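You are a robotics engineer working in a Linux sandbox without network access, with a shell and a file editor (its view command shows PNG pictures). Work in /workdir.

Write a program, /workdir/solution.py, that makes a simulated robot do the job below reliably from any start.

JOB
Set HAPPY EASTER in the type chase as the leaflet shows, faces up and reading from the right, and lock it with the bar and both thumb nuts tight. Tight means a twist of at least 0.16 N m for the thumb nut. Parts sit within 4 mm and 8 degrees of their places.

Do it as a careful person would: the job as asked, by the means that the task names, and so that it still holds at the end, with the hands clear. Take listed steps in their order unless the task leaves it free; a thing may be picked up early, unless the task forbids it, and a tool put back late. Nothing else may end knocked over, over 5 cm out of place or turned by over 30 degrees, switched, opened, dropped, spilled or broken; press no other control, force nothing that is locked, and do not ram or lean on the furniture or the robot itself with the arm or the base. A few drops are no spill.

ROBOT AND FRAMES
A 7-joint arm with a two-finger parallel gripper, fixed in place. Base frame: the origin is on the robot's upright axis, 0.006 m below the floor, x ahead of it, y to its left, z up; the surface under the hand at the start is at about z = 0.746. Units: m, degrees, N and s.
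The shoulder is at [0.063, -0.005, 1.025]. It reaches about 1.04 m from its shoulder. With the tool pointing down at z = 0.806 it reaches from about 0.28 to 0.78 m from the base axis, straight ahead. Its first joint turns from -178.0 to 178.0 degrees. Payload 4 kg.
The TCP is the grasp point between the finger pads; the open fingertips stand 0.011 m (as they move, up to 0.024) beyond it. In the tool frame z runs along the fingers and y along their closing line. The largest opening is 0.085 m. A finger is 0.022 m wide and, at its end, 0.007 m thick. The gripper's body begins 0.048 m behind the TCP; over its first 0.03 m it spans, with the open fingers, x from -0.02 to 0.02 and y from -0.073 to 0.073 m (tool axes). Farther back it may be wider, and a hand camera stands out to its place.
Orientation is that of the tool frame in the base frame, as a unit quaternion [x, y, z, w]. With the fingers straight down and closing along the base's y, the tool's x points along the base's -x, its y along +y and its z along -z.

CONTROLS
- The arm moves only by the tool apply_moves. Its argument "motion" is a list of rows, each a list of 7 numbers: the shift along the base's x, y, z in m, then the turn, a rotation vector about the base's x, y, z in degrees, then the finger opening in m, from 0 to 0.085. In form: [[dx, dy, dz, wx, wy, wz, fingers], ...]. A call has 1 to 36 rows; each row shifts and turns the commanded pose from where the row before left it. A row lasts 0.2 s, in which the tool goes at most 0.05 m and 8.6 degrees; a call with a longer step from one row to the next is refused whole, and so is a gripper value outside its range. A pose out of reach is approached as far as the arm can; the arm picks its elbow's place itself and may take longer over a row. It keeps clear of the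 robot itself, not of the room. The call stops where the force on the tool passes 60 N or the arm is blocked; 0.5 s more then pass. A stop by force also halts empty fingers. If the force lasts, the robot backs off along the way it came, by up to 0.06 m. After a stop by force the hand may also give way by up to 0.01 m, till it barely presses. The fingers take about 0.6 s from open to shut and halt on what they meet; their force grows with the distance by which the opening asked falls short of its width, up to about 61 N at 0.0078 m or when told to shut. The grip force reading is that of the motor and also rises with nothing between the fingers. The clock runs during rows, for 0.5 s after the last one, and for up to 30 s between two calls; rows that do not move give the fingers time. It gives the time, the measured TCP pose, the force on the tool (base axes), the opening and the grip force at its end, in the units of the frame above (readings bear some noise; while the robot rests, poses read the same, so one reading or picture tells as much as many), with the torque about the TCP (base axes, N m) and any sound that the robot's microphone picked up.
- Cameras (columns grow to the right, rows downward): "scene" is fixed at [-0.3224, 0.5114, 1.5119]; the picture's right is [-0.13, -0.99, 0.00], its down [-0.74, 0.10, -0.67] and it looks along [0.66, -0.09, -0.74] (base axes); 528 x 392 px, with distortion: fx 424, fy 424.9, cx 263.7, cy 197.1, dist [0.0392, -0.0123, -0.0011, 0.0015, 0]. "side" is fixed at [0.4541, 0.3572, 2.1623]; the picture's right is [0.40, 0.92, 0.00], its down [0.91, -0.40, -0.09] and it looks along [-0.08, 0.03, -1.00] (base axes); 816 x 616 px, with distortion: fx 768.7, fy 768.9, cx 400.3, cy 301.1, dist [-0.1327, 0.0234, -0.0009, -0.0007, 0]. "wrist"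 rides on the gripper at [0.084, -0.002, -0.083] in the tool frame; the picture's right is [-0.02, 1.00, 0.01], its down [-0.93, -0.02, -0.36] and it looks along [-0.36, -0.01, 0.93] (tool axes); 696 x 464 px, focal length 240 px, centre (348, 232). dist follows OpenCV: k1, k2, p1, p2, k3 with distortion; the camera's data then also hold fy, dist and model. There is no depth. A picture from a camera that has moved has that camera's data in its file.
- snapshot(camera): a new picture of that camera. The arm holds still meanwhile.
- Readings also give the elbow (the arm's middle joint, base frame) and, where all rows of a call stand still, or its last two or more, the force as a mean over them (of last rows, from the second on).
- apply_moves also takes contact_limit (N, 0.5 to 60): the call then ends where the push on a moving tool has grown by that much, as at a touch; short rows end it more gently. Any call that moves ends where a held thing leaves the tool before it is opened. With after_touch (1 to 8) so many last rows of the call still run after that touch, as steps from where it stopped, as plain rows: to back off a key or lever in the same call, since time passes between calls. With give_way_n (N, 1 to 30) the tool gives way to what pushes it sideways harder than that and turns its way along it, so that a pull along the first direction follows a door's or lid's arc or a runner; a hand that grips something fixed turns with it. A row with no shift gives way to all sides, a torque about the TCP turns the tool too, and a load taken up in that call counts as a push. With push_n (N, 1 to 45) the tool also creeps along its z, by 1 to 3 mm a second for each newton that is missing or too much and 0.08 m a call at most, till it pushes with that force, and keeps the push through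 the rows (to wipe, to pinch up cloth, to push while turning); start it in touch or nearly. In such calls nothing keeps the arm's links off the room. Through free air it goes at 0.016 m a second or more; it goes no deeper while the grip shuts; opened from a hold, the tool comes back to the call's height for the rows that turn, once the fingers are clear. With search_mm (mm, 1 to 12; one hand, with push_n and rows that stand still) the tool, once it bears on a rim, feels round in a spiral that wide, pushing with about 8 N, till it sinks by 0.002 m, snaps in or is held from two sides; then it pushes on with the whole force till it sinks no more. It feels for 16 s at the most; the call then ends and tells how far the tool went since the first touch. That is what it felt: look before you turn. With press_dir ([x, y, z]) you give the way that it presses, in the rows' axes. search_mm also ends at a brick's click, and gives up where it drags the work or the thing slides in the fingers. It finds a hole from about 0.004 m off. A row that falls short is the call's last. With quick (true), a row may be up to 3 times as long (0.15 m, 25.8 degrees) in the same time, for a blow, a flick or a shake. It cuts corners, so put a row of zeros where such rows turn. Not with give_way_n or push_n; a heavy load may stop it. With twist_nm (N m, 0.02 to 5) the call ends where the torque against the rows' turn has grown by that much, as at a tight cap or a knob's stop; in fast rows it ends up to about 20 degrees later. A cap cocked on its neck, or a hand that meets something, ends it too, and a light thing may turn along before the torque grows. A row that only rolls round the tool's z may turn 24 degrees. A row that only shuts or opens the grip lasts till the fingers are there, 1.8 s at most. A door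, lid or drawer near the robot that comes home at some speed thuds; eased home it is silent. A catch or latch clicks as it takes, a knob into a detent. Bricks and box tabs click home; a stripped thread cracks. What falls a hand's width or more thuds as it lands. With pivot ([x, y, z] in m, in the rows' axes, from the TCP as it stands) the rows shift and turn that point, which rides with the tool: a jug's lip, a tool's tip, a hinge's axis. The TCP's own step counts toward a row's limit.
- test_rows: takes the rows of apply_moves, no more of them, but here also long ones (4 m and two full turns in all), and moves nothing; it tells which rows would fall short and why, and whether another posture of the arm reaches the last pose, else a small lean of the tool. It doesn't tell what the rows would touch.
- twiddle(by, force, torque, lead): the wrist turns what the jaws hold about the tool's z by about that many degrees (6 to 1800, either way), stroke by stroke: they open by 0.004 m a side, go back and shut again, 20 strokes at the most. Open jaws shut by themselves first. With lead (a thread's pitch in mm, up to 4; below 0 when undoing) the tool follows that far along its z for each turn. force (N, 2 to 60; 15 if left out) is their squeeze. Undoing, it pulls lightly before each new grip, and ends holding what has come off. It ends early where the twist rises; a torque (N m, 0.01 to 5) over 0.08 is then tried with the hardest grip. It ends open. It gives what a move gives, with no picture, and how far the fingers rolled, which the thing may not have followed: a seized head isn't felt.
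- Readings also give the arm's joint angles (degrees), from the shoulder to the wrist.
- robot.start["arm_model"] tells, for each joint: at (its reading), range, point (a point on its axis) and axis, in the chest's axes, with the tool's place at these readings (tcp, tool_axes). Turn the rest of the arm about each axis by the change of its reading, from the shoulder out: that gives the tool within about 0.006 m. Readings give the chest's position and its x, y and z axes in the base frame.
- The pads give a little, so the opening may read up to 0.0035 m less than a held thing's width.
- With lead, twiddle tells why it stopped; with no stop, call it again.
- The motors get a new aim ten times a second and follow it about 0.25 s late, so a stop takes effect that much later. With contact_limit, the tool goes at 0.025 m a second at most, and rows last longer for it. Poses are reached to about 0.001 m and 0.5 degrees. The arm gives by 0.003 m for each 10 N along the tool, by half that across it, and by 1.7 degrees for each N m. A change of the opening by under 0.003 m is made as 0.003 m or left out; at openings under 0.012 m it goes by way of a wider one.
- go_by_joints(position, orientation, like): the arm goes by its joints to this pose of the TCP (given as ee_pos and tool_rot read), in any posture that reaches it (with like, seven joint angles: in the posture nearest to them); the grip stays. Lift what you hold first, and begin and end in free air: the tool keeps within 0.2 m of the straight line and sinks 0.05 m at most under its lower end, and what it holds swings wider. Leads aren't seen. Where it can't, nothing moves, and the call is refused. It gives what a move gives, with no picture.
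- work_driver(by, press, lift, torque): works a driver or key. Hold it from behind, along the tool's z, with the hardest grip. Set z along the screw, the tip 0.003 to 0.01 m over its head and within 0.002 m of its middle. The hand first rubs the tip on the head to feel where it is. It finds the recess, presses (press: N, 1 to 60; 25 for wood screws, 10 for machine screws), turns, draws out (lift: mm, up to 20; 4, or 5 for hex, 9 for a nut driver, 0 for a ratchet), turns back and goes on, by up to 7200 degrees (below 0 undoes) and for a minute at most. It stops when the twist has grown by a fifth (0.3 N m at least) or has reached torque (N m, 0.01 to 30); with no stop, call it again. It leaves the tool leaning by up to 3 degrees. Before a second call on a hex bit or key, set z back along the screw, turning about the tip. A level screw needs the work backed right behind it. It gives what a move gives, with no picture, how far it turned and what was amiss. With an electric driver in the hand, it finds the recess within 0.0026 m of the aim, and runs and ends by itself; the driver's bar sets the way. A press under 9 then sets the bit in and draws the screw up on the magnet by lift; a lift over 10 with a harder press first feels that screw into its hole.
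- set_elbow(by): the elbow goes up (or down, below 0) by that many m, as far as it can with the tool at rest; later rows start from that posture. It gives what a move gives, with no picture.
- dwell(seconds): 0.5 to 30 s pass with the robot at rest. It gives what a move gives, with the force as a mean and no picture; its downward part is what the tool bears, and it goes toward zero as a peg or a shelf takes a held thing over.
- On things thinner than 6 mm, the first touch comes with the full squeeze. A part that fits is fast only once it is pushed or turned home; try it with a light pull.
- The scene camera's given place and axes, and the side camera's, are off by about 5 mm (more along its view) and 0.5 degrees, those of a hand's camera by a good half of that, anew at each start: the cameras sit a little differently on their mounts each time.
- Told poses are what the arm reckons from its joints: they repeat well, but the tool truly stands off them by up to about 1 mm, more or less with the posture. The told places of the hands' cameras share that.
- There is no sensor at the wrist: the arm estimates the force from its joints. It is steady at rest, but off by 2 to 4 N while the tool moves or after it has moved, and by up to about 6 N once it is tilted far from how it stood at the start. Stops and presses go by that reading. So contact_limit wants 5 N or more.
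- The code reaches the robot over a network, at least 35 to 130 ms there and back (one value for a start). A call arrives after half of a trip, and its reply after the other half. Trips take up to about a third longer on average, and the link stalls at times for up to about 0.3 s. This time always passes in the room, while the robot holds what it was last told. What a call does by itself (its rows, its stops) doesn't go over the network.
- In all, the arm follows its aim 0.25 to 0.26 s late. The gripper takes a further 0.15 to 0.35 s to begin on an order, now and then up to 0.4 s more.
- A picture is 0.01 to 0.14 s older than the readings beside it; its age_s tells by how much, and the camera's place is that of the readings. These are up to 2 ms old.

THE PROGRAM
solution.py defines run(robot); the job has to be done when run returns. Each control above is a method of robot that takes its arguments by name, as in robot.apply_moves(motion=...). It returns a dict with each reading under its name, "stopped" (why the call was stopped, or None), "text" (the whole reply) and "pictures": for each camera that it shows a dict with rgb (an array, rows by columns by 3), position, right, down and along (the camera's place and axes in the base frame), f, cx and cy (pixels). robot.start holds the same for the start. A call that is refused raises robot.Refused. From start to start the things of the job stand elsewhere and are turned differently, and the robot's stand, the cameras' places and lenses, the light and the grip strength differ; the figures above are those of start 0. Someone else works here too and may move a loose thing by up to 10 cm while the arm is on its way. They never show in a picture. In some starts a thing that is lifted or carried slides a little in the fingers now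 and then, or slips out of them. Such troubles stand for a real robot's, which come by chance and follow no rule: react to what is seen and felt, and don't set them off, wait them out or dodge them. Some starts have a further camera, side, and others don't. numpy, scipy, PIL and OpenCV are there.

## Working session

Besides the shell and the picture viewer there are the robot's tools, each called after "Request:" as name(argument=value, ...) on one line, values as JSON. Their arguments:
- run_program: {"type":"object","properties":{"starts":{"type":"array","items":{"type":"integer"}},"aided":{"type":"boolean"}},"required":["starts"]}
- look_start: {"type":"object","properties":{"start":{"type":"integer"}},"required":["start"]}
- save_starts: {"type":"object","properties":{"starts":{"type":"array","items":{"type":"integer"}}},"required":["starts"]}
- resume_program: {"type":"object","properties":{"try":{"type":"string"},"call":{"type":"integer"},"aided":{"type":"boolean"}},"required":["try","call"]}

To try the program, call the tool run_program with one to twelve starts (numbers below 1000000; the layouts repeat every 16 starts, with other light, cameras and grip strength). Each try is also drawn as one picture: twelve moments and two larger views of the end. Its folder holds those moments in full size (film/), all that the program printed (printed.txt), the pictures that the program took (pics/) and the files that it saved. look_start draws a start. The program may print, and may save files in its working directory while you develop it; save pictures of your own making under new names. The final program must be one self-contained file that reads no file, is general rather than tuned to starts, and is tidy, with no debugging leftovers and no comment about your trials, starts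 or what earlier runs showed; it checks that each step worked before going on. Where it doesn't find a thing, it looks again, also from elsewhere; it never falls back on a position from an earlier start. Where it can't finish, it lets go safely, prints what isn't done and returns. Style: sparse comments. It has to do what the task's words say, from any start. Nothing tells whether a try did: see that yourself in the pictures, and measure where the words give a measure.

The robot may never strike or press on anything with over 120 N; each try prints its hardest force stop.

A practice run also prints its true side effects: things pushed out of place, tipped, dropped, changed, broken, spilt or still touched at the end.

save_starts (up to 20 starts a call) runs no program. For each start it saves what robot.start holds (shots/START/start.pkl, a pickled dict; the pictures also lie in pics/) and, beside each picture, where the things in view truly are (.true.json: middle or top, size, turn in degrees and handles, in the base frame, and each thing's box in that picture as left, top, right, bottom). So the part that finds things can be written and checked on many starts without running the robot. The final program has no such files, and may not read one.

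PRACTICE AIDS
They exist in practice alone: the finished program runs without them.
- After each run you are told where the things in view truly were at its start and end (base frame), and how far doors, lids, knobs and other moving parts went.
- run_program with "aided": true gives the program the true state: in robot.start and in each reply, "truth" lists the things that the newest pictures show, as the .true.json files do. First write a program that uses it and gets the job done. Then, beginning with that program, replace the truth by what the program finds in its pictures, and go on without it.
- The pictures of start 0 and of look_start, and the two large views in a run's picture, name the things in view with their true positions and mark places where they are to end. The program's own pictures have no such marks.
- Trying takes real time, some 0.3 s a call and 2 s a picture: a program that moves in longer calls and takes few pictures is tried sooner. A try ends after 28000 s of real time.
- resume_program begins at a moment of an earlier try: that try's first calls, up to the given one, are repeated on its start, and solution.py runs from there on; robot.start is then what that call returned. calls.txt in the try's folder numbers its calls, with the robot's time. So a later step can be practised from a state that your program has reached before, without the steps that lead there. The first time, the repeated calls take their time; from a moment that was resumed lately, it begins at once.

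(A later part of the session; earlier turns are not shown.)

```bash
cd /workdir; cat src/80_look.py
```

```text
# ---------------------------------------------------------------- looking

SIGHT_LINES = np.array([Z] + [apply(turn(Z, side) @ turn(Y, slant), Z) for slant in (18, 36, 52) for side in range(0, 360, 40)])
SLANTS = angle_between(SIGHT_LINES, Z)
WORK_AREA = 0.58  # the hand stays this near the chase, since plain walls don't show on the map
CLEAR = 0.038  # over the table: above any part that lies on a board


class Scout:
    """Moves the hand's camera about and keeps track of where things are.

    Loose parts have their poses in the base frame, seated ones in the chase's and the held one in the tool's.
    """

    def __init__(self, arm, azimuth):
        self.arm, self.azimuth = arm, azimuth
        self.terrain = self.chase = self.held = self.lost_at = None
        self.loose, self.stock, self.seated, self.views = [], [], [], []

    def in_hand(self):
        return [self.held.at(self.arm.pose @ self.held.pose)] if self.held else []

    def placed(self, seat):
        return seat.at(self.chase.pose @ seat.pose)

    def parts(self):
        return self.loose + [self.placed(seat) for seat in self.seated]

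    def counts(self):
        sure = [part for part in self.loose if part.share > SURE]
        return collections.Counter(part.kind for part in sure + self.seated + self.in_hand())

    def missing(self):
        return NEEDED - self.counts()

    def doubtful(self):
        """Loose parts that match poorly, or whose kind turns up too often."""
        surplus = self.counts() - EXPECTED
        return [part for part in self.loose if part.share <= SURE or surplus[part.kind]]

    def unread(self):
        return [part for part in self.doubtful() if part.kind == "block" or part.kind in FACES and part.tilt > 5]

    def on_chase(self):
        return [part for part in self.loose if pick(footprints([self.chase], 4), cell_of(part.centre))]

    def airspace(self):
        heights = self.terrain.heights([self.chase, *self.parts()])
        return np.maximum(cv2.dilate(heights, disc(3)) + 4 * MM, self.terrain.table + CLEAR)

    def hand_and_load(self):
        extra = apply(self.held.pose, surface(self.held.box, 6 * MM)) if self.held else hand_points(self.arm.opening)[::3]
        return np.vstack([hand_points(self.arm.width), extra])

    def above(self, pose, least=0.0):
        """A hand pose raised till the hand and its load are clear of the parts."""
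        return raised(pose, max(self.terrain.table + CLEAR + 2 * MM - apply(pose, self.hand_and_load())[:, 2].min(), least))

    def travel(self, pose):
        self.arm.mind_elbow()
        self.arm.go(route(self.arm.stance, to_stance(pose), self.airspace(), self.hand_and_load()), rest=2)

    def overview(self, offset=0):
        """Pictures from two arcs high over the table."""
        arm, views, home = self.arm, [], (self.azimuth, 0.4, ROOT[2] + 0.12, 0, 3, 0)
        sweep = np.linspace(self.azimuth - 60 - offset, min(self.azimuth + 60 + offset, LEFTMOST), 11)
        arm.opening = OPEN
        if self.chase:
            self.travel(from_stance(home))
        else:
            with contextlib.suppress(Mishap):
                arm.glide(raised(arm.aim, home[2] - arm.stance[2]), 0.04)
        arm.square_up(home)
        for stance in ([(a, 0.35, ROOT[2] + 0.12, 0, 3, 0) for a in sweep]
                       + [(a, 0.5, ROOT[2] + 0.085, 0, 19, 0) for a in sweep[::-1]]):
            with contextlib.suppress(Mishap):
                arm.sweep(stance)
                views.append(arm.look())
        return views

    def look_at(self, target, line_cost, reach=0.14, width=0.03, twists=around(150, 30), leans=(0, 18, 34)):
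        """A picture of a point from the handiest place; line_cost rates each of the SIGHT_LINES."""
        arm = self.arm
        twist, lean, line, far = lattice(twists, leans, np.arange(len(SIGHT_LINES)), (1, 1.25, 1.6, 2.1, 2.8)).T
        sight = SIGHT_LINES[np.int32(line)]
        poses = from_stance(vector(bearing(target - ROOT), 0, 0, twist, lean, 0))
        poses[:, :3, 3] = target + sight * (reach * far)[:, None] - poses[:, :3, :3] @ origin(arm.mount)
        room = cv2.distanceTransform(np.pad(arm.sample.free, 1), cv2.DIST_L2, 3)
        room = pick(room, arm.sample.project(apply(inverse(poses @ arm.mount), target), np.eye(4)))
        cost = line_cost[np.int32(line)] + effort(arm.stance, to_stance(poses)) + 35 * far + abs(lean) / 10
        fit = reachable(poses) & (room > arm.sample.f * width / (reach * far)) & np.isfinite(cost)
        fit &= abs(wrap(to_stance(poses)[:, 0] - self.azimuth)) < 80
        if not self.held:
            arm.opening = OPEN
        heights, points = cv2.dilate(self.airspace(), disc(4)) + 2 * MM, self.hand_and_load()
        for i in sorted(np.flatnonzero(fit), key=cost.__getitem__):
            beam = target + np.outer(np.linspace(0.04, reach * far[i], 20), sight[i])
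            if (clearance(heights, poses[i:i + 1], points)[0] > 0
                    and np.all(beam[:, 2] > self.terrain.table + pick(self.terrain.rise, cell_of(beam)) - 0.02)):
                self.travel(poses[i])
                self.views.append(arm.look())
                return self.views[-1]
        raise Mishap("there is no place to look from")

    def look_around(self, point):
        """Pictures of a point's surroundings from several sides."""
        self.views = []
        for side in turn(Z, bearing(point - ROOT) + np.arange(0, 360, 72))[:, :3, 0]:
            with contextlib.suppress(Mishap):
                self.look_at(point, angle_between(SIGHT_LINES, Z + side / 3), 0.24, 0.09)
        if not self.views:
            raise Mishap("there is no place to look from")
        return list(self.views)

    def survey(self):
        for offset in (0, 8, -15):
            views = self.overview(offset)
            table, rise = measure_clutter(views)
            self.chase = find_chase(views, table)
            if not self.chase:
                continue
            self.terrain = Terrain(table, np.maximum(rise, 0.28 * (range_from(self.chase.centre) > WORK_AREA)))
            if self.calibrate(views):
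                self.take_stock(views, self.chase.centre, 0.8)
                self.terrain.map_ground(mosaic(views, self.terrain.table + 5 * MM), self.chase, self.loose)
                self.stock = list(self.loose)
                return
        raise Mishap("the chase was not found")

    def calibrate(self, views):
        """Find how the camera truly sits on the hand, from pictures of the chase with the hand turned every way."""
        def place(state, view):
            return nudged(chase.pose, state) @ scaled(chase.scale + state[6] / 100), view.told @ nudged(np.eye(4), state[7:])

        chase, self.views = self.chase, []
        for twist, leans in ((0, (0, 15)), (75, (-28, -15)), (150, (0,)), (150, (25, 15)), (0, (-25, -15)),
                             (-75, (0,)), (-150, (-30, -15)), (-150, (0,))):
            with contextlib.suppress(Mishap):
                self.look_at(origin(chase.pose), abs(SLANTS - 25) / 3, 0.17, 0.045, twist + around(15, 15), leans)
        sightings = [(chase.shape, view, view.free, place) for view in self.views + views_on(chase.centre, views, 12)]
        state, share, _ = fit_edges(sightings, [4, 4, 8, 0.05, 0.05, 1, 2, 3, 3, 5, 0.3, 0.3, 0.3], (14, 10, 8, 6, 4, 3, 2, 2, 1.5))
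        if share < 0.6:
            return False
        self.arm.correction = nudged(np.eye(4), state[7:])
        self.chase = Part("chase", nudged(chase.pose, state), float(np.mean(chase.scale)) + state[6] / 100).levelled()
        self.terrain.table = origin(self.chase.pose)[2] - PLATE * MM
        for view in self.views + views:
            view.correct(self.arm.correction)
        return True

    def see_chase(self, views, others=()):
        """Follow the chase; returns how well the pictures show it."""
        seen = found_again(self.chase, views, [3, 3, 0.3, 0, 0, 1], [*self.parts(), *self.in_hand(), *others])
        if seen:
            self.chase = seen.at(raised(seen.pose, 0.3 * (self.terrain.table + PLATE * MM - origin(seen.pose)[2])))
        return seen.share if seen else 0

    def find_chase_again(self):
        """Look for the chase all round its last place; returns the pictures."""
        last, views = self.chase, self.look_around(self.chase.centre)
        if self.see_chase(views) > 0.65:
            return views
        offsets, small = lattice(around(114, 3), around(114, 3), [0]) * MM, [view.halved for view in views[::2]]
        self.chase = best_of(last.turned(yaw).slid(small, offsets) for yaw in around(45, 3))[0]
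        if not self.see_chase(views):
            self.chase = last
            raise Mishap("the chase is out of sight")
        return views

    def in_place(self, seat, views):
        part, others = self.placed(seat), [self.placed(other) for other in self.seated if other is not seat]
        views = views_on(part.centre, views, 3) or views
        near = part.slid(views, lattice(around(3, 0.5), around(1, 0.5), [0]) * MM @ part.pose[:3, :3].T)
        seen = found_again(near, views, [1, 1, 0.5, 2, 2, 2], others)
        return (seen is not None and distance(seen.pose, part.pose) < 2.8 * MM and swing(seen.pose, part.pose) < 5.5
                and abs(seen.outline() - part.outline())[:, 2].max() < 2.5 * MM)

    def examine_all(self, spots, sure):
        """Examine some spots while parts are missing, the first so many of them thoroughly."""
        for i, spot in enumerate(spots):
            if (EXPECTED if i < sure else NEEDED) - self.counts() and not pick(footprints(self.loose, 3), cell_of(spot)):
                with contextlib.suppress(Mishap):
                    self.examine(spot, i < sure)

    def examine(self, middle, thorough=True):
        """Look closely at a place, and add the part that lies there to the loose ones."""
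        part = self.identify(middle, thorough)
        if part is None or any(np.linalg.norm(part.centre - other.centre) < 12 * MM for other in self.parts()):
            return False
        if part.kind == "S" and part.tilt < 5:
            views = [self.look_at(part.centre, 3 * SLANTS, 0.1, 0.02, side * np.arange(20, 160, 20), (-20, 0, 18, 34))
                     for side in (1, -1)]
            if np.mean([turned_round(part.fitted([view], [1, 1, 0, 0, 0, 1]), view) for view in views]) > 0.5:
                part.pose = part.turned(180).pose
        self.loose.append(part)
        self.terrain.account_for(part)
        return True

    def identify(self, middle, thorough):
        """The best match for what lies at a place; kinds that are accounted for already count a little less."""
        def rating(part):
            return part.share - 0.08 * (part.kind != "block" and not wanted[part.kind])

        found, wanted = [], EXPECTED - self.counts()
        for matches in self.matches(middle, thorough):
            found = sorted([*found, *filter(self.terrain.bears, matches)], key=rating)[-1:]
            if found and rating(found[0]) > SURE:
                break
        return found[0] if found and found[0].share > (LIKELY if thorough else SURE) else None

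    def matches(self, middle, thorough):
        """What may lie at a place, in batches that take ever more looking."""
        views = [view for view in views_on(middle, self.views, 3) if np.linalg.norm(view.eye - middle) < 0.19]
        if all(angle_between(view.eye - middle, Z) > 28 for view in views):
            views.append(self.look_at(middle, SLANTS / 2, 0.125))
        if all(angle_between(view.eye - middle, views[-1].eye - middle) < 20 for view in views):
            views.append(self.look_at(middle, 2 * np.maximum(33 - angle_between(SIGHT_LINES, views[-1].eye - middle), 0)))
        known = (views, self.chase.scale, self.parts())
        yield read_block(middle, [Z], *known)
        yield [read_nut(middle, *known), *read_block(middle, SIGHT_LINES[1:], *known)]
        body = read_plain_block(middle, *known)
        if body.share < LIKELY and not thorough:
            return
        middle = body.centre if body.share > LIKELY else middle
        for side in sorted(body.sides()[[0, 1, 3, 4]], key=lambda side: -dot(side, views[-1].eye - middle)):
            if not facing(views, middle, side * 0.8):
                with contextlib.suppress(Mishap):
                    slant = angle_between(SIGHT_LINES, side)
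                    views.append(self.look_at(middle, np.where(slant < 56, slant, np.inf), leans=(-20, 0, 18, 34)))
            yield read_block(middle, [side, unit(side + Z / 2)], *known)
        body = read_plain_block(middle, *known, tilts=around(45, 15))
        sides, face = sorted(body.sides(), key=lambda side: -side[2]), inked_side(body, views)
        yield [read_nut(middle, *known), *read_block(body.centre, sides, *known)]
        if face is None:
            unseen = [side for side in sides if not facing(views, body.centre, side)]
            yield [body.facing_along(sides[-1] if len(unseen) == 1 else sides[0])]
        elif body.share > LIKELY:
            body = body.facing_along(face)
            yield [judged(Part(kind, body.pose @ way, self.chase.scale), 2, views, self.parts())
                   for kind in FACES for way in turn(Z, range(0, 360, 90))]
            yield [body]

    def take_stock(self, views, centre, reach):
        """Examine what stands out in some pictures round a point."""
        terrain = self.terrain
        open_ground = (cv2.medianBlur(np.uint8(terrain.rise > 0), 31) == 0) & (range_from(ROOT) > 0.22) & (range_from(ROOT) < 0.93)
        interest = np.clip(2.3 * (1 - range_from(centre) / reach), 0, 1) * open_ground
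        if self.missing()["bar"] and (bar := find_bar(views, terrain.table, self.chase.scale, interest)):
            self.loose.append(bar)
            terrain.account_for(bar)
        strength = small_things(views, terrain.table + np.array([0.021, 0.029])) * interest
        cells = peaks(strength, 6, 0.7)
        cells = cells[~pick(footprints([self.chase, *self.parts()], 3), cells)]
        clear = min(np.sum(pick(strength, cells) > 1.8), self.missing().total() + 2)
        spots = point_of(cells[:clear + 6], terrain.table + 0.015)
        spots[:clear] = spots[np.argsort(bearing(spots[:clear] - ROOT))]
        self.examine_all(spots, clear)

    def search(self, views, centre, reach, doubtful=()):
        """Forget the loose parts that are in doubt or no longer where they were, and take stock again."""
        gone = []
        for part in [part for part in self.loose if np.linalg.norm(part.centre - centre) < reach]:
            near, others = views_on(part.centre, views, 4), [other for other in self.parts() if other is not part]
            if part in doubtful or near and part.fitted(near, [1, 1, 1, 1, 1, 2], (3, 2, 1.5), others).share < 0.45:
                self.loose.remove(part)
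                gone += [part.centre] * (part.kind != "bar")
        self.take_stock(views, centre, reach)
        self.examine_all(gone, len(gone))

    def search_chase(self):
        """Examine what lies in, on or beside the chase and does not belong there."""
        views, known = self.find_chase_again(), list(self.loose)
        if self.missing()["bar"]:
            self.take_stock(views, self.chase.centre, 0.1)
            return
        heights = self.terrain.heights([self.chase, *self.parts()])
        cells = peaks(strays(views, self.chase, heights, self.terrain.mat), 5, 6)[:4]
        spots = point_of(cells, pick(cv2.blur(heights, (7, 7)), cells) + 13 * MM)
        on_top = [self.placed(seat).centre + 21 * MM * Z for seat in self.seated if seat.kind in FACES and not self.in_place(seat, views)]
        self.examine_all([*spots[:1], *on_top, *spots[1:]], len(on_top) + 2)
        if not self.missing():
            self.loose = [part for part in self.loose if part.share > SURE or part in known]

    def find(self, kind):
        """What to take next for a kind: whatever fell on the chase, the kind's parts, or else blocks that could not be read.

        Those that have lain unread from the start may be spare ones, so they are taken only when a new search is in vain.
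        """
        if self.lost_at is not None:
            point, count, self.lost_at = np.r_[self.lost_at[:2], self.terrain.table + 0.015], len(self.loose), None
            searches = [lambda: self.search(self.look_around(point), point, 0.22), self.search_chase]
            for search in searches[::-1] if pick(footprints([self.chase], 20), cell_of(point)) else searches:
                if len(self.loose) <= count:
                    search()
        for again in (False, True):
            if again:
                self.views = []
                self.search(self.overview(), self.chase.centre, 0.9, self.doubtful())
            same = [part for part in self.loose if part.kind == kind]
            unread = [part for part in self.unread() if kind in FACES and (again or part.share > SURE and part not in self.stock)]
            found = self.on_chase() or [part for part in same if part.share > SURE] or same * again or unread
            if found:
                return sorted(found, key=lambda part: np.linalg.norm(part.centre - self.chase.centre))
        self.lost_at = self.chase.centre
        raise Mishap("it was not found")
```

```bash
cd /workdir; cat src/85_plan.py src/90_job.py
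```

```text
# ---------------------------------------------------------------- choosing grips: hand poses in a part's frame

Grip = collections.namedtuple("Grip", "cost pose width room")
SQUEEZE = 9 * MM


def fingertips_at(frames, width):
    return frames @ DOWN @ shift(0, 0, -fingertip(width))


def lean(poses):
    return angle_between(poses[..., :3, 2], -Z)


def all_grips(part):
    """Ways to hold a part, in groups that share a width, rated by how much of the pads bears on it and where."""
    body, sides = part.box.copy(), [*turn(Z, range(0, 360, 90)), *turn(X, (90, -90))]
    if part.kind == "nut":
        body[0, 2], sides = NUT_NECK * MM * part.scale, turn(Z, bearing(part.pose[2]) + np.arange(0, 360, 45))
    pad = lattice(around(10, 2), [0], np.arange(1, 24, 2)) * MM
    angle, u, v = lattice(np.arange(-180, 180, 7.5), around(0.75, 0.25), around(0.8, 0.2)).T
    for side in sides:
        size = np.ptp(body, axis=0) if part.kind == "nut" else abs(np.ptp(body, axis=0) @ side[:3, :3])
        if size[1] > 0.06:
            continue
        tips = shift(u * size[0] / 2, 0, v * size[2] / 2) @ turn(Y, angle)
        poses = fingertips_at(shift(body.mean(0)) @ side @ tips, size[1])
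        near = lean(part.pose @ poses) < 64
        points = apply(tips[near], pad)
        bears = np.all(abs(points) < size / [7 if part.kind == "nut" else 2, 2, 2], 2)
        area = bears.sum(1) + 0.01
        off_centre = np.linalg.norm(np.sum(points * bears[..., None], 1), axis=1) / area
        costs = 8 * np.log(100 / area) + 0.3 * off_centre / MM
        yield [Grip(cost, pose, size[1], 0) for cost, pose in zip(costs[area > 9], poses[near][area > 9])]


def pinches(part):
    """Grips from straight above across the part's edges, for when its faces are out of reach."""
    offsets = lattice(around(12, 3), [0], range(-7, 10, 2)) * MM
    for way in turn(Z, range(0, 360, 10)):
        width = np.ptp(apply(part.pose, part.rim()) @ way[:3, 1])
        if width < 0.06:
            poses = inverse(part.pose) @ fingertips_at(shift(part.centre) @ way @ shift(offsets), width)
            yield [Grip((3 * abs(x) + 10 * z + 5 * width) / MM, pose, width, 0) for (x, _, z), pose in zip(offsets, poses)]


def usable(poses, heights, opening):
    fit = reachable(poses) & reachable(raised(poses, 0.035))
    fit[fit] = clearance(heights, poses[fit], hand_points(opening)) > 1.5 * MM
    return fit


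def grips_at(pose, grips, heights, stance=None):
    """Those of some equally wide grips that have room at a part's pose, the handiest first."""
    if not grips:
        return []
    hands = pose @ np.array([grip.pose for grip in grips])
    costs = lean(hands) / 5 + 40 * abs(hands[:, 2, 1]) + 150 * np.maximum(posture(hands)[0] - 0.68, 0)
    if stance is not None:
        costs += 0.2 * effort(stance, to_stance(hands))
    shut, narrow, wide = (usable(hands, heights, grips[0].width + room * MM) for room in (0, 7, 14))
    found = [grip._replace(cost=grip.cost + costs[i] + 5 * (not wide[i]), room=(14 if wide[i] else 7) * MM)
             for i, grip in enumerate(grips) if shut[i] and narrow[i]]
    return sorted(found, key=lambda grip: grip.cost)


def block_grips(block):
    """From front and back, above the bar, with the pads clear of the neighbour on the right."""
    return [Grip(abs(tilt) * 2 + back, fingertips_at(
        shift(block.size[0] / 2 - PAD - (1.5 + back + abs(tilt) / 8) * MM, 0, (BAR_TOP * block.scale + 2.5 + abs(tilt) / 10) * MM)
        @ turn(Y, tilt) @ turn(Z, side), block.size[1]), block.size[1], 0) for tilt, back, side in lattice((0, 8, -8), (0, 3), (0, 180))]


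def stroke_for(nut, heights):
    """The grip on a seated nut from which the hand can turn it farthest clockwise, and how far that is."""
    options = []
    for tilt in (0, 6, -6, 12, -12):
        yaws = bearing(nut.centre - ROOT) - bearing(nut.pose[:3, 0]) - around(156, 12)
        grips = fingertips_at(shift(0, 0, (NUT_NECK * nut.scale + 0.5) * MM) @ turn(Z, yaws) @ turn(Y, tilt), nut.size[1])
        runs = ndimage.find_objects(ndimage.label(usable(nut.pose @ grips, heights, nut.size[1] + SQUEEZE))[0])
        options += [(12 * (run.stop - run.start - 1), abs(tilt), grips[run.start]) for run, in runs]
    sweep, _, pose = max(options or [(0, 0, None)], key=lambda option: option[0] / (3 + option[1]))
    if sweep < 36:
        raise NoRoom("there is no room to turn the nut")
    return Grip(0, pose, nut.size[1], SQUEEZE), sweep


def seating_grips(part, heights):
    """Grips with which a part can be put where it is."""
    if part.kind == "nut":
        return [stroke_for(part, heights)[0]]
    grips = block_grips(part) if part.kind in FACES else [grip for grips in all_grips(part) for grip in grips if abs(grip.pose[1, 1]) > 0.9]
    grips = grips_at(part.pose, grips, heights)[:400]
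    if not grips:
        raise NoRoom("there is no room to put it in")
    return grips


def same_ways(kind):
    """The turns that leave a part looking the same."""
    return range(0, 360, 15) if kind == "nut" else (0, 180) if kind in ("bar", "H", "daisy") else (0,)


def plan_rest(part, grips, onward, heights, places, rooms):
    """One of some grips and a hand pose that sets the part on the mat, as far upright as one move gets it."""
    tipping = fingertips_at(shift(part.box.mean(0)) @ turn(Z, np.repeat(range(0, 360, 90), 2)) @ turn(Y, [32, -32] * 4), 0.024)
    spots = (shift(places)[:, None] @ turn(Z, range(0, 360, 20))).reshape(-1, 4, 4)
    crowding = np.repeat(0.3 / rooms + 20 * abs(np.linalg.norm(places[:, :2] - ROOT[:2], axis=1) - 0.5), 18)

    @functools.lru_cache(None)
    def resting(*up):
        rest = turning(np.array(up), Z) @ shift(-part.box.mean(0))
        rest = raised(rest, -apply(rest, part.rim())[:, 2].min())
        later = np.array([grip.pose for grip in onward[:4]]) if up[2] > 0.5 and onward else tipping
        stuck = ~usable((spots[:, None] @ rest @ later).reshape(-1, 4, 4), heights, 0.04).reshape(len(spots), -1).any(1)
        return rest, crowding + 25 * stuck + 45 * (1 - up[2])

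    options = []
    for grip, quarter, short in itertools.product(grips, range(0, 360, 90), (0, 9, -9, 18, -18)):
        axis = grip.pose[:3, 1] * [1, 1, 0] if part.kind == "nut" else np.round(grip.pose[:3, 1])
        rest, costs = resting(*np.round(apply(turn(unit(axis), quarter), X if axis[2] else Z), 4))
        release = rest @ about(part.box.mean(0), turn(axis, short))
        release = raised(release, 0.5 * MM - apply(release, part.rim())[:, 2].min()) @ grip.pose
        if lean(release) < 64 and apply(release, hand_points(0.032))[:, 2].min() > 1.5 * MM:
            options.append((costs + grip.cost + lean(release) / 5 + abs(short) / 2 + 1e4 * ~reachable(spots @ release), grip, release))
    costs = np.reshape([option[0] for option in options], (-1, len(spots)))
    for option, spot in zip(*np.unravel_index(np.argsort(costs, axis=None)[:4000], costs.shape)):
        _, grip, release = options[option]
        hand = spots[spot:spot + 1] @ release
        load = apply(inverse(grip.pose), surface(part.box, 6 * MM))
        if usable(hand, heights, grip.width + 14 * MM)[0] and clearance(heights, hand, load)[0] > -6 * MM:
            return grip, hand[0]
    raise NoRoom("there is no way to take it and set it down")


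# ---------------------------------------------------------------- the job

def seats(scale):
    """Every part in its place in the chase's frame, in the leaflet's order."""
    places = [("bar", 0, 0, 0)]
    for side, row in ROWS:
        lefts = WALL_X - np.cumsum([WIDTHS[kind] for kind in row])
        places += [(kind, left + WIDTHS[kind] / 2, side * ROW_Y, 0) for kind, left in zip(row, lefts)]
    places += [("nut", side * STUD_X, 0, BAR_TOP) for side in (1, -1)]
    return [Part(kind, shift(np.array(place) * MM * scale), scale) for kind, *place in places]


def sits_at(part, place):
    """Whether a loose part is in its place already; a nut need only be on the stud."""
    if part.kind == "nut":
        return part.tilt < 20 and distance(part.pose, raised(place.pose, 4 * MM)) < 7 * MM
    return distance(part.pose, place.pose) < 1.5 * MM and any(swing(part.turned(way).pose, place.pose) < 3 for way in same_ways(part.kind))


class Compositor(Scout):
    """Takes the parts one by one and puts them into the chase."""

    def do_job(self):
        self.survey()
        places = seats(self.chase.scale)
        for stage in (places[:-2], places[-2:]):
            for seat in stage:
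                self.install(seat)
            self.inspect()

    def install(self, seat):
        failures, chance, self.terrain.berth = [], np.random.default_rng(0), BERTH
        for _ in range(30):
            try:
                self.recover()
                parts, doubt = self.find(seat.kind), min(2 * len(failures), 10)
                self.advance(seat, parts[len(failures) // 3 % len(parts)], lambda grip: grip.cost + chance.normal(0, doubt))
            except Mishap as trouble:
                failures.append(str(trouble))
                if isinstance(trouble, NoRoom):
                    self.terrain.berth = max(self.terrain.berth - 2, 0)
                if failures.count(failures[-1]) > 7:
                    break
            if seat in self.seated:
                return
        raise Mishap(f"{seat.kind}: {failures[-1] if failures else 'it could not be brought into a good grip'}")

    def advance(self, seat, part, rating):
        """Seat a part, or else move it to where it can be taken better."""
        place, onward = self.placed(seat), []
        if part.kind == seat.kind:
            if seat.kind != "nut" and sits_at(part, place):
                self.loose.remove(part)
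                self.seated.append(seat)
                return
            onward = seating_grips(place, self.surroundings(part))
            if sits_at(part, place):
                part.pose = raised(place.pose, origin(part.pose)[2] - origin(place.pose)[2])
                self.grasp(part, onward[0])
                self.finish(seat)
                return
        heights = self.terrain.heights([self.chase, *(other for other in self.parts() if other is not part)])
        direct = [(grip, way) for way in same_ways(part.kind) if part.tilt < (15 if part.kind == "bar" else 5)
                  for grip in grips_at(part.turned(way).pose, onward, heights, self.arm.stance)]
        if direct:
            grip, way = min(direct, key=lambda option: rating(option[0]))
            part.pose = part.turned(way).pose
            self.take(part, grip)
            self.put_in(seat)
            return
        by_direction = {}
        for ways in (all_grips, pinches):
            for grip in sorted((grip for grips in ways(part) for grip in grips_at(part.pose, grips, heights, self.arm.stance)), key=rating):
                by_direction.setdefault(grip.pose[:3, :3].tobytes(), []).append(grip._replace(cost=rating(grip)))
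            if by_direction:
                break
        grips = [grip for group in by_direction.values() for grip in group[:13:4]]
        grip, hand = plan_rest(part, grips, onward, heights, *self.terrain.free_places([self.chase, *self.parts()]))
        self.take(part, grip)
        self.set_down(hand)

    def surroundings(self, but=None):
        return self.terrain.heights([self.chase, *(part for part in self.loose if part is not but)])

    def recover(self):
        """Get the hand empty and into free air."""
        self.lift()
        if self.held:
            self.see_held(self.arm.look())
            grip = Grip(0, inverse(self.held.pose), self.arm.width, 0)
            things = [self.chase, *self.parts()]
            self.set_down(plan_rest(self.held, [grip], [], self.terrain.heights(things), *self.terrain.free_places(things))[1])

    def lift(self, least=0.0):
        pose = self.above(self.arm.aim, least)
        if distance(pose, self.arm.aim) > 2 * MM:
            self.arm.glide(pose, 0.012, rest=2)

    def grasp(self, part, grip):
        arm = self.arm
        arm.opening = grip.width + grip.room
        self.travel(self.above(part.pose @ grip.pose, 0.024))
        self.loose.remove(part)
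        self.views, self.lost_at = [], part.centre
        slack = 0.1 if swing(part.pose, part.levelled().pose) < 0.1 else 1
        seen = found_again(part, [arm.look()], [1.5, 1.5, 0.3, slack, slack, 1.5], self.parts())
        if seen is None or distance(seen.pose, part.pose) > 4 * MM:
            raise Mishap("it is not where it was")
        hand = seen.pose @ grip.pose
        if arm.feel(raised(self.above(hand, 0.024), -4 * MM), hand) and distance(arm.pose, hand) > 2.5 * MM:
            raise Mishap("the fingers met something")
        arm.fingers(grip.width - SQUEEZE)
        if abs(arm.width - grip.width) > 4.5 * MM:
            arm.fingers(grip.width + grip.room)
            raise Mishap("the fingers did not close on it")
        self.held, self.lost_at = part.at(inverse(grip.pose)), None

    def take(self, part, grip):
        self.grasp(part, grip)
        self.lift(0.016)
        self.check_hold(self.arm.look())

    def check_grip(self):
        if not self.arm.grips():
            self.held, self.lost_at = None, origin(self.arm.pose)
            raise Mishap("it slipped out of the fingers")

    def see_held(self, view):
        """Measure how the part sits in the fingers; returns whether that is as before."""
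        self.check_grip()
        part = self.in_hand()[0]
        seen = seen_in_hand(part, view)
        self.held = seen.at(inverse(self.arm.pose) @ seen.pose)
        return seen.share > 0.3 and distance(seen.pose, part.pose) < 1.8 * MM and swing(seen.pose, part.pose) < 4

    def check_hold(self, view):
        if not self.see_held(view):
            raise Mishap("it slid in the fingers")

    def release(self, room):
        part = self.in_hand()[0]
        self.held, self.views, self.lost_at = None, [], part.centre
        if self.arm.grips():
            self.arm.fingers(self.arm.width + room)
        self.lift(0.024)
        return part

    def set_down(self, hand):
        self.travel(self.above(hand))
        self.check_hold(self.arm.look())
        lowest = apply(hand @ self.held.pose, self.held.rim())[:, 2].min()
        hand = raised(hand, self.terrain.table + 0.5 * MM - lowest)
        if self.arm.feel(hand) and distance(self.arm.pose, hand) > 11 * MM:
            self.check_grip()
            self.terrain.mat[footprints(self.in_hand(), 15)] = 0
            raise Mishap("the place on the mat is not free")
        part = self.release(14 * MM)
        if part.kind != "bar" and self.examine(part.centre):
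            self.lost_at = None

    def put_in(self, seat):
        arm, scale = self.arm, self.chase.scale
        room = (origin(seat.pose)[0] - seat.size[0] / 2 + WALL_X * MM * scale) * (seat.kind in FACES)
        entry = shift(-min(room / 2, 3 * MM), 0, 0.7 * MM) @ seat.pose
        for _ in range(4):
            self.travel(self.above(self.chase.pose @ entry @ inverse(self.held.pose)))
            view = arm.look()
            if not self.see_chase([view]):
                self.find_chase_again()
                continue
            self.check_hold(view)
            hand = self.chase.pose @ entry @ inverse(self.held.pose)
            if distance(self.above(hand), arm.pose) < 2.5 * MM and swing(hand, arm.pose) < 2:
                break
        else:
            raise Mishap("it could not be lined up with its place")
        self.lower(hand, (7.2 if seat.kind == "nut" else 4) * MM * scale)
        if room > 5 * MM:
            arm.feel(shift(3.6 * MM * self.chase.pose[:3, 0]) @ arm.aim)
        self.finish(seat)

    def finish(self, seat):
        """Let go of a part in its seat, of a nut once it is tight, and check that it stays there."""
        try:
            if seat.kind == "nut":
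                Tightening(self, seat).run()
        finally:
            self.release(SQUEEZE)
        view = self.arm.look()
        self.see_chase([view], [self.placed(seat)])
        if not self.in_place(seat, [view]) and not self.in_place(seat, self.find_chase_again()):
            raise Mishap("it does not sit in its place")
        self.seated, self.lost_at = [*self.seated, seat], None

    def lower(self, hand, slack):
        """Bring the held part down, and feel for the opening if it lands on a rim."""
        arm = self.arm
        for _ in range(3):
            height = origin(arm.pose)[2] - origin(hand)[2]
            touched = arm.feel(raised(hand, max(height - 3 * MM, 0)), hand)
            self.check_grip()
            if not touched or origin(arm.pose)[2] - origin(hand)[2] < slack:
                return
            arm.follow([arm.aim], rest=2, push_n=6, search_mm=3, press_dir=[0, 0, -1])
            arm.aim = arm.pose
            hand = raised(arm.pose, origin(hand)[2] - origin(arm.pose)[2])
        raise Mishap("it does not go down into its place")

    def inspect(self):
        """Look the seated parts over, and seat again any that has left its place."""
        views = self.find_chase_again()
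        for seat in self.seated[1:]:
            centre = self.placed(seat).centre
            if not self.in_place(seat, views) and not self.in_place(seat, [self.look_at(centre, SLANTS)]):
                self.seated.remove(seat)
                self.lost_at = centre
                self.install(seat)
                views = self.find_chase_again()


def run(robot):
    scene = robot.start["pictures"]["scene"]
    eye, along = np.array(scene["position"]), np.array(scene["along"])
    job = Compositor(Arm(robot), float(bearing(eye + along * (0.75 - eye[2]) / along[2] - ROOT)))
    try:
        job.do_job()
        print("HAPPY EASTER is set and both nuts are tight.")
    except (Mishap, robot.Refused) as trouble:
        for _ in range(3 if job.chase else 0):
            with contextlib.suppress(Mishap, robot.Refused):
                job.recover()
        left = NEEDED - collections.Counter(seat.kind for seat in job.seated)
        print(f"Stopped: {trouble}. Not in place: {', '.join(left.elements())}.")
```

```bash
cd /workdir; cat dev/f.sh; cat dev/util.py | head -80; . dev/f.sh; f 027_start134 60 152
```

```text
f () 
{ 
    awk -F'[][]' -v a=$2 -v b=$3 '$2>=a && $2<=b' runs/$1/log.txt | grep -v -E 'recover  ->|advance|fit chase' | sed -E 's/ yaw 0.0 tilt 0.0\) s0.00/)/; s/  +/ /g' | cut -c1-140
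}
import os
os.environ['OMP_NUM_THREADS']=os.environ['OPENBLAS_NUM_THREADS']='1'
import sys,glob,os,time,json,pickle; sys.path.insert(0,'/workdir')
for _f in sorted(glob.glob('/workdir/src/*.py')): exec(compile(open(_f).read(),_f,'exec'))
import geo
from geo import grid,zoom,loadpic,truth,start
np.set_printoptions(precision=4,suppress=True,linewidth=170)
def mount_of(s):
    st=start(s); H=shift(st['ee_pos']); H[:3,:3]=Rotation.from_quat(st['tool_rot']).as_matrix()
    return inverse(H)@View(st['pictures']['wrist']).told
def views_of(run,s):
    M=mount_of(s); out=[]
    for f in sorted(glob.glob(f'/workdir/runs/{run}_start{s}/pics/*wrist.png'))[1:]:
        p=loadpic(f); out.append(View(p,View(p).told@inverse(M)))
    return out
def true_pose(t):
    return shift(*t['centre'][:2],t['foot_top_z'][0])@turn(Z,t['yaw'])
def draw(view,items,k=1,im=None):
    im=cv2.resize(view.rgb,None,fx=k,fy=k,interpolation=cv2.INTER_CUBIC) if im is None else im
    for shape,pose in items:
        P,_,_,dark=visible_edges(shape,apply(np.linalg.inv(pose),view.eye))
        for q,d in zip(view.project(apply(pose,P)),dark):
            if abs(q).max()<2000: cv2.circle(im,tuple(np.int32(((q+.5)*k-.5)*16)),12,(0,255,255) if d else (255,0,255),-1,cv2.LINE_AA,4)
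    return im
def record(run):
    """calls of a run, and pic(i) -> picture dict of call i"""
    d=run if '/' in run else '/workdir/runs/'+run
    C=pickle.load(open(d+'/calls.pkl','rb'))
    F=sorted(glob.glob(d+'/pics/*wrist.png'),key=lambda f:int(os.path.basename(f).split('_')[0]))
    files=dict(zip([i for i,c in enumerate(C) if 'wrist' in c[2]['pictures']],F))
    def pic(i): return dict(C[i][2]['pictures']['wrist'],rgb=cv2.imread(files[i])[:,:,::-1].copy())
    pic.files=files
    return C,pic
def kind_of(n): return n.split()[1].upper() if "letter" in n else n.split()[0] if "ornament" in n else n.split()[1]
SURVEYS={7:'013',18:'014',21:'014',24:'014',25:'015',26:'015',28:'015',31:'015',16:'016',27:'016'}
def hand_of(c):
    H=shift(c['ee_pos']); H[:3,:3]=Rotation.from_quat(c['tool_rot']).as_matrix(); return H
def survey(s,corrected=True):
    """overview views, calibration views, close views, (table, rise)"""
    r=f'{SURVEYS[s]}_start{s}'; C,pic=record(r)
    V=[view_at(C,pic,i) for i in sorted(pic.files)[2:]]
    f=f'/workdir/runs/{r}/clutter.pkl'
    if not os.path.exists(f): pickle.dump(measure_clutter(V[:22]),open(f,'wb'))
    if corrected:
        l=[l for l in open(f'/workdir/runs/{r}/log.txt') if ' cal ' in l][0]
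        K=nudged(np.eye(4),np.array(l.split('[')[2].split(']')[0].split(),float))
        for v in V: v.correct(K)
    return V[:22],V[22:30],V[30:],pickle.load(open(f,'rb'))
def plan_view(im,s,k=.62):
    ch=[t for t in truth(s) if 'chase' in t['name']][0]
    M=cv2.getRotationMatrix2D((550,550),bearing(np.array(ch['centre'])-ROOT)-90,1)
    return cv2.resize(cv2.warpAffine(im,M,(GRID,GRID))[::-1][40:500,130:970],None,fx=k,fy=k,interpolation=cv2.INTER_AREA)
def view_at(C,pic,i,K=np.eye(4)):
    c=[c[2] for c in C[:i+1] if 'ee_pos' in c[2]][-1]
    return View(pic(i),hand_of(c),c['width'],K)
def overview_of(run):
    C,pic=record(run); V=[view_at(C,pic,i) for i in sorted(pic.files)[2:24]]
    f=f'/workdir/runs/{run}/clutter.pkl'
    if not os.path.exists(f): pickle.dump(measure_clutter(V),open(f,'wb'))
    return V,*pickle.load(open(f,'rb'))
def correction_of(run): return pickle.load(open(f'/workdir/runs/{run}/fits.pkl','rb'))[1]
def crop(view,point,parts=(),r=.035,size=250):
    u,v=view.project(point); h=view.f*r/np.linalg.norm(point-view.eye)*1.15; k=size/2/h
    im=cv2.warpAffine(view.rgb,np.array([[k,0,size/2-k*u],[0,k,size/2-k*v]]),(size,size),flags=cv2.INTER_CUBIC)
    for p in parts:
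        pose=p.pose@scaled(p.scale); P,_,_,dark=visible_edges(p.shape,apply(inverse(pose),view.eye))
        for q,d in zip((view.project(apply(pose,P))-[u,v])*k+size/2,dark):
            if abs(q).max()<2000: cv2.circle(im,tuple(np.int32(q*16)),12,(0,255,255) if d else (255,0,255),-1,cv2.LINE_AA,4)
    return im
def views_in(run,a,b):
    C,pic=record(run); K=correction_of(run); out=[]
    for i in sorted(pic.files):
        if a<=i<=b: out.append(view_at(C,pic,i,K)); out[-1].call=i
    return out
LAYOUTS=['022_start128','024_start17','023_start18','026_start19','026_start20','023_start21','026_start22','020_start119','020_start120','020_start121','026_start26',*['022_start%d'%s for s in range(123,128)]]
[60] set_elbow ['by'] None [1.2, 0.1, -0.3] 
[66] calibrate -> True (array([ 0.97, -0.52, 4.58, -0.03, -0.16, 0.09]), 'chase(342.2 379.9 755.1 yaw 43.6 tilt 0.0) s0.00', np.float64(1.01
[70] identify [460 44 764] True -> nut(458.2 43.9 749.3 yaw 1.0 tilt 0.0) s0.86 
[72] identify [562 122 764] True -> Y(561.9 124.1 757.1 yaw -12.2 tilt 0.0) s0.90 
[76] identify [496 126 764] True -> nut(494.1 126.9 757.0 yaw -0.3 tilt 0.0) s0.78 
[78] identify [400 104 764] True -> H(399.6 103.6 748.8 yaw 49.4 tilt 0.0) s0.88 
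[82] identify [690 260 764] True -> P(693.1 261.9 748.7 yaw 99.9 tilt 0.0) s0.78 
[84] identify [474 212 764] True -> A(472.7 211.7 757.0 yaw 85.3 tilt 0.0) s0.85 
[86] identify [350 154 764] True -> daisy(348.2 156.1 749.3 yaw 38.3 tilt 0.0) s0.94 
[90] identify [568 378 764] True -> R(568.4 380.9 749.2 yaw -146.4 tilt 0.0) s0.87 
[96] identify [202 420 764] True -> daisy(203.0 428.2 756.6 yaw -157.4 tilt 90.0) s0.90 
[100] identify [230 506 764] True -> P(232.6 504.4 756.6 yaw 33.9 tilt 0.0) s0.91 
[102] identify [248 624 764] True -> E(247.6 625.5 748.6 yaw 165.1 tilt 0.0) s0.93 
[104] identify [142 448 764] True -> T(143.7 447.5 757.2 yaw 56.8 tilt 0.0) s0.87 
[106] identify [176 704 764] True -> E(176.2 705.1 748.6 yaw 40.8 tilt 0.0) s0.93 
[108] identify [138 514 764] True -> N(136.9 514.6 757.0 yaw -41.7 tilt 0.0) s0.89 
[108] identify [ 50 506 764] True -> B(49.3 505.5 757.6 yaw -38.6 tilt 0.0) s0.84 
[116] !! look_at [ 13 636 759] there is no place to look from
[118] identify [ 18 628 764] True -> block(13.5 635.7 748.7 yaw 159.9 tilt 0.0) s0.92 
[118] identify [ 8 580 764] True -> egg(8.3 581.8 756.8 yaw 101.5 tilt 0.0) s0.93 
[125] set_elbow ['by'] None [-1.4, 0.4, -0.8] 
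[127] identify [ 18 434 764] True -> None 
[131] identify [882 320 764] False -> None 
[135] identify [266 818 764] False -> None 
[139] identify [892 198 764] False -> None 
[144] identify [-40 206 764] False -> None 
[148] identify [300 702 764] False -> None 
[152] identify [124 860 764] False -> None 
[152] take_stock [342 380 767] 0.8 -> None ({'A': 1, 'S': 1}, ['N', 'B', 'block'])
[152] install bar(0.0 0.0 0.0) t=291
[152] take bar(604.0 259.2 757.4 yaw -52.7 tilt 0.7) s0.99 grip(c10 w24 r14 lean0) t=291
```

```bash
cd /workdir; . dev/f.sh; f 027_start134 285 403; cat src/65_terrain.py
```

```text
[286] fit E ok s0.76 0.76 [-0. -0.2 0. 0.3 0.2 0.1]
[286] in_place E(57.4 -25.1 0.0) -> True 
[286] install A(38.5 -25.1 0.0) t=521
[286] overview t=521
[288] go_by_joints [] None [0.3, 0.3, -2.4] 
[332] search [342 380 767] 0.9 t=562
[333] set_elbow ['by'] None [-0.3, -0.1, -0.9] 
[339] !! look_at [882 320 764] there is no place to look from
[339] !! look_at [882 320 764] there is no place to look from
[339] identify [882 320 764] True -> None 
[346] !! look_at [266 818 764] there is no place to look from
[346] !! look_at [266 818 764] there is no place to look from
[346] !! look_at [266 818 764] there is no place to look from
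[346] identify [266 818 764] True -> None 
[351] set_elbow ['by'] None [0.6, 2.1, -0.5] 
[356] apply_moves [] None [-0.5, 0.5, -0.9] 
[356] !! look_at [ 13 636 759] a pose is out of reach
[356] !! look_at [ 13 636 759] there is no place to look from
[356] identify [ 18 624 764] True -> block(13.5 636.5 748.0 yaw 69.8 tilt 0.0) s0.69 
[357] apply_moves [] None [-1.2, 1.2, -1.6] 
[357] !! look_at [-70 472 764] a pose is out of reach
[360] set_elbow ['by'] None [-2.3, 2.0, -1.1] 
[362] identify [890 198 764] False -> None 
[363] apply_moves [] None [0.2, 0.6, -2.2] 
[363] !! look_at [-38 204 764] a pose is out of reach
[364] apply_moves [] None [0.0, 0.9, -1.4] 
[364] !! look_at [468 276 764] a pose is out of reach
[367] set_elbow ['by'] None [-0.4, 1.1, -0.3] 
[369] identify [300 700 764] False -> None 
[373] identify [126 858 764] False -> None 
[373] take_stock [342 380 767] 0.9 -> None ({'A': 1, 'S': 1}, ['N', 'B', 'block'])
[373] take block(13.5 636.5 748.0 yaw 69.8 tilt 0.0) s0.69 grip(c5 w24 r14 lean0) t=688
[375] fit block ok s0.85 [-0.1 -0.1 0. -0. -0. 0.1]
[379] held block s0.97 [-0.6 0.2 0.1 -0. -1.6 0. ] w24.4
[379] set_down [ 63 616 777 -113 0 0] t=701
[381] held block s0.94 [-0.5 -0.1 -0.1 0. 0. -0.1] w24.4
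[391] set_elbow ['by'] None [-0.6, 0.6, -1.4] 
[395] !! look_at [342 547 759] there is no place to look from
[395] identify [342 546 761] True -> A(349.0 538.6 758.9 yaw 163.6 tilt 90.0) s0.85 
[395] take A(349.0 538.6 758.9 yaw 163.6 tilt 90.0) s0.85 grip(c11 w24 r14 lean75) t=730
[396] apply_moves [] None [-0.9, 0.3, -0.9] 
[396] !! take A(349.0 538.6 758.9 yaw 163.6 tilt 90.0) s0.85 grip(c11 w24 r14 lean75) a pose is out of reach
[396] take A(349.0 538.6 758.9 yaw 163.6 tilt 90.0) s0.85 grip(c8 w24 r14 lean75) t=746
[397] apply_moves [] None [-1.7, -0.3, -1.8] 
[397] !! take A(349.0 538.6 758.9 yaw 163.6 tilt 90.0) s0.85 grip(c8 w24 r14 lean75) a pose is out of reach
[397] take A(349.0 538.6 758.9 yaw 163.6 tilt 90.0) s0.85 grip(c12 w24 r14 lean75) t=749
[398] apply_moves [] None [-1.7, -0.3, -1.7] 
[398] !! take A(349.0 538.6 758.9 yaw 163.6 tilt 90.0) s0.85 grip(c12 w24 r14 lean75) a pose is out of reach
[398] take A(349.0 538.6 758.9 yaw 163.6 tilt 90.0) s0.85 grip(c13 w24 r14 lean75) t=751
[399] apply_moves [] None [-1.0, 0.1, -1.5] 
[399] !! take A(349.0 538.6 758.9 yaw 163.6 tilt 90.0) s0.85 grip(c13 w24 r14 lean75) a pose is out of reach
[399] take A(349.0 538.6 758.9 yaw 163.6 tilt 90.0) s0.85 grip(c14 w24 r14 lean75) t=753
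[400] apply_moves [] None [0.2, -0.1, -1.7] 
[400] !! take A(349.0 538.6 758.9 yaw 163.6 tilt 90.0) s0.85 grip(c14 w24 r14 lean75) a pose is out of reach
[400] take A(349.0 538.6 758.9 yaw 163.6 tilt 90.0) s0.85 grip(c7 w24 r14 lean75) t=755
[401] apply_moves [] None [0.4, -0.8, -1.1] 
[401] !! take A(349.0 538.6 758.9 yaw 163.6 tilt 90.0) s0.85 grip(c7 w24 r14 lean75) a pose is out of reach
[401] take A(349.0 538.6 758.9 yaw 163.6 tilt 90.0) s0.85 grip(c-2 w24 r14 lean75) t=757
[402] apply_moves [] None [0.4, 0.1, -1.6] 
[402] !! take A(349.0 538.6 758.9 yaw 163.6 tilt 90.0) s0.85 grip(c-2 w24 r14 lean75) a pose is out of reach
[402] take A(349.0 538.6 758.9 yaw 163.6 tilt 90.0) s0.85 grip(c5 w24 r14 lean68) t=759
[403] apply_moves [] None [0.5, 0.1, -1.6] 
[403] !! take A(349.0 538.6 758.9 yaw 163.6 tilt 90.0) s0.85 grip(c5 w24 r14 lean68) a pose is out of reach
[403] !! install A(38.5 -25.1 0.0) A: a pose is out of reach
[403] real 686.161 cpu 161.209


def stamp(image, points, value, grow=0):
    """Raise a map to a value under the outline of some points, grown by some cells."""
    hull = cv2.convexHull(np.int32(np.round(np.clip(cell_of(points), 0, GRID - 1))))
    (x0, y0), (x1, y1) = np.maximum(hull.min(0)[0] - grow, 0), hull.max(0)[0] + grow + 1
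    patch = image[y0:y1, x0:x1]
    mask = cv2.dilate(cv2.fillConvexPoly(np.zeros(patch.shape, np.uint8), np.int32(hull - (x0, y0)), 1), disc(grow)) > 0
    patch[mask] = np.maximum(patch[mask], value)
    return image


def footprints(parts, grow):
    image = np.zeros((GRID, GRID), np.uint8)
    for part in parts:
        stamp(image, part.outline(), 1, grow)
    return image > 0


def range_from(point):
    return np.linalg.norm(np.moveaxis(np.indices((GRID, GRID))[::-1], 0, 2) - cell_of(point), axis=2) * CELL


def clearance(heights, poses, points):
    """For each pose, how far some points that ride with it stay above a map."""
    gaps = [np.zeros(0)]
    for first in range(0, len(poses), 200):
        moved = apply(np.asarray(poses[first:first + 200]), points)
        gaps.append(np.min(moved[..., 2] - pick(heights, cell_of(moved)), 1))
    return np.concatenate(gaps)


def route(start, goal, heights, points):
    """Hand poses from one stance to another: as low and direct as keeps some points of the hand above a map."""
    plans = []
    for lift, radius, early, slanting in itertools.product((0, 0.006, 0.014, 0.025, 0.045, 0.08, 0.13, 0.2, 0.3),
                                                           (None, 0.62, 0.54, 0.46, 0.38, 0.32), (None, True, False), (False, True)):
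        stops = np.array([start, start, start, start, goal, goal, goal, goal])
        stops[1:-1, 2] = max(start[2], goal[2]) + lift
        if slanting:
            stops[[1, -2], 2] = stops[[0, -1], 2] + min(lift, 0.02)
        if radius:
            stops[2:-2, 1] = radius
        if early is not None:
            stops[3:5, 3:] = (goal if early else start)[3:]
        plans.append((effort(stops[:-1], stops[1:]).sum() + 150 * lift, stops))
    for _, stops in sorted(plans, key=lambda plan: plan[0]):
        legs = [np.linspace(a, b, 2 + int(effort(a, b)))[1:] for a, b in zip(stops[1:-2], stops[2:-1]) if np.any(a != b)]
        way = np.vstack([stops[1], *legs])
        poses, begun = from_stance(np.vstack([way, (way[1:] + way[:-1]) / 2])), int(way[0, 2] == start[2])
        stretch, swivel, bend, _ = posture(poses[begun:])
        if (np.all((stretch > 0.252) & (stretch < 0.728) & (bend < 114) & (swivel < 100))
                and clearance(heights, poses, points[::7]).min() > 0 and clearance(heights, poses, points).min() > 0):
            return from_stance(np.vstack([way[begun:], goal]))
    raise NoRoom("there is no clear way for the hand")


BERTH = 6  # cells kept free round tall things


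class Terrain:
    """The table with its mat and boards, and whatever else stands on it."""

    def __init__(self, table, rise):
        self.table, self.rise, self.berth = table, rise, BERTH
        self.mat, self.boards = np.zeros((2, GRID, GRID), np.uint8)

    def map_ground(self, colours, chase, parts):
        near, shades = range_from(chase.centre), tones(100 * np.log(colours + 40))
        beside = footprints([chase], 25) & ~footprints([chase], 10)
        mat = np.linalg.norm((shades - np.median(shades[beside], 0)) * [0.3, 1, 1], axis=2) < 16
        self.mat = cv2.medianBlur(np.uint8(mat & (near < 0.33)), 7)
        warmth = colours[..., 0] - colours[..., 2] + 0.3 * colours[..., 1]
        plain, wood = np.percentile(warmth[(near < 0.42) & (self.mat == 0) & (self.rise < 0.03)], [15, 85])
        boards = np.uint8((warmth > (plain + wood) / 2) & ~footprints([chase, *parts], 2))
        closed = cv2.morphologyEx(cv2.morphologyEx(boards, cv2.MORPH_OPEN, disc(3)), cv2.MORPH_CLOSE, disc(10))
        self.boards = closed & cv2.dilate(cv2.erode(closed, disc(12)), disc(18))

    def bears(self, part):
        return -2.5 * MM < apply(part.pose, part.rim())[:, 2].min() - self.table < 0.033

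    def account_for(self, part):
        self.rise[footprints([part], 12) & (self.rise < 0.06)] = 0

    def heights(self, parts):
        tall = cv2.dilate(np.float32((self.rise > 0.06) * (self.rise + self.berth * CELL)), disc(self.berth))
        heights = np.float32(self.table + np.max([self.rise, tall, cv2.dilate(self.boards, disc(1)) * BOARD * MM], 0))
        for points in (apply(part.pose, corners(box)) for part in parts for box in part.boxes()):
            stamp(heights, points, points[:, 2].max())
        return heights

    def free_places(self, parts):
        """Points on the mat, and how much room there is round each."""
        room = cv2.distanceTransform(self.mat * (~footprints(parts, 2) & (self.rise < 0.03)), cv2.DIST_L2, 3) * CELL
        room[abs(range_from(ROOT) - 0.49) > 0.15] = 0
        cells, rooms = [], []
        while room.max() > 0.02 and len(cells) < 12:
            cells.append(np.int32(np.unravel_index(room.argmax(), room.shape)[::-1]))
            rooms.append(room.max())
            cv2.circle(room, cells[-1], 20, 0, -1)
        if not cells:
            raise Mishap("there is no free place on the mat")
        return point_of(cells, self.table), np.array(rooms)
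```

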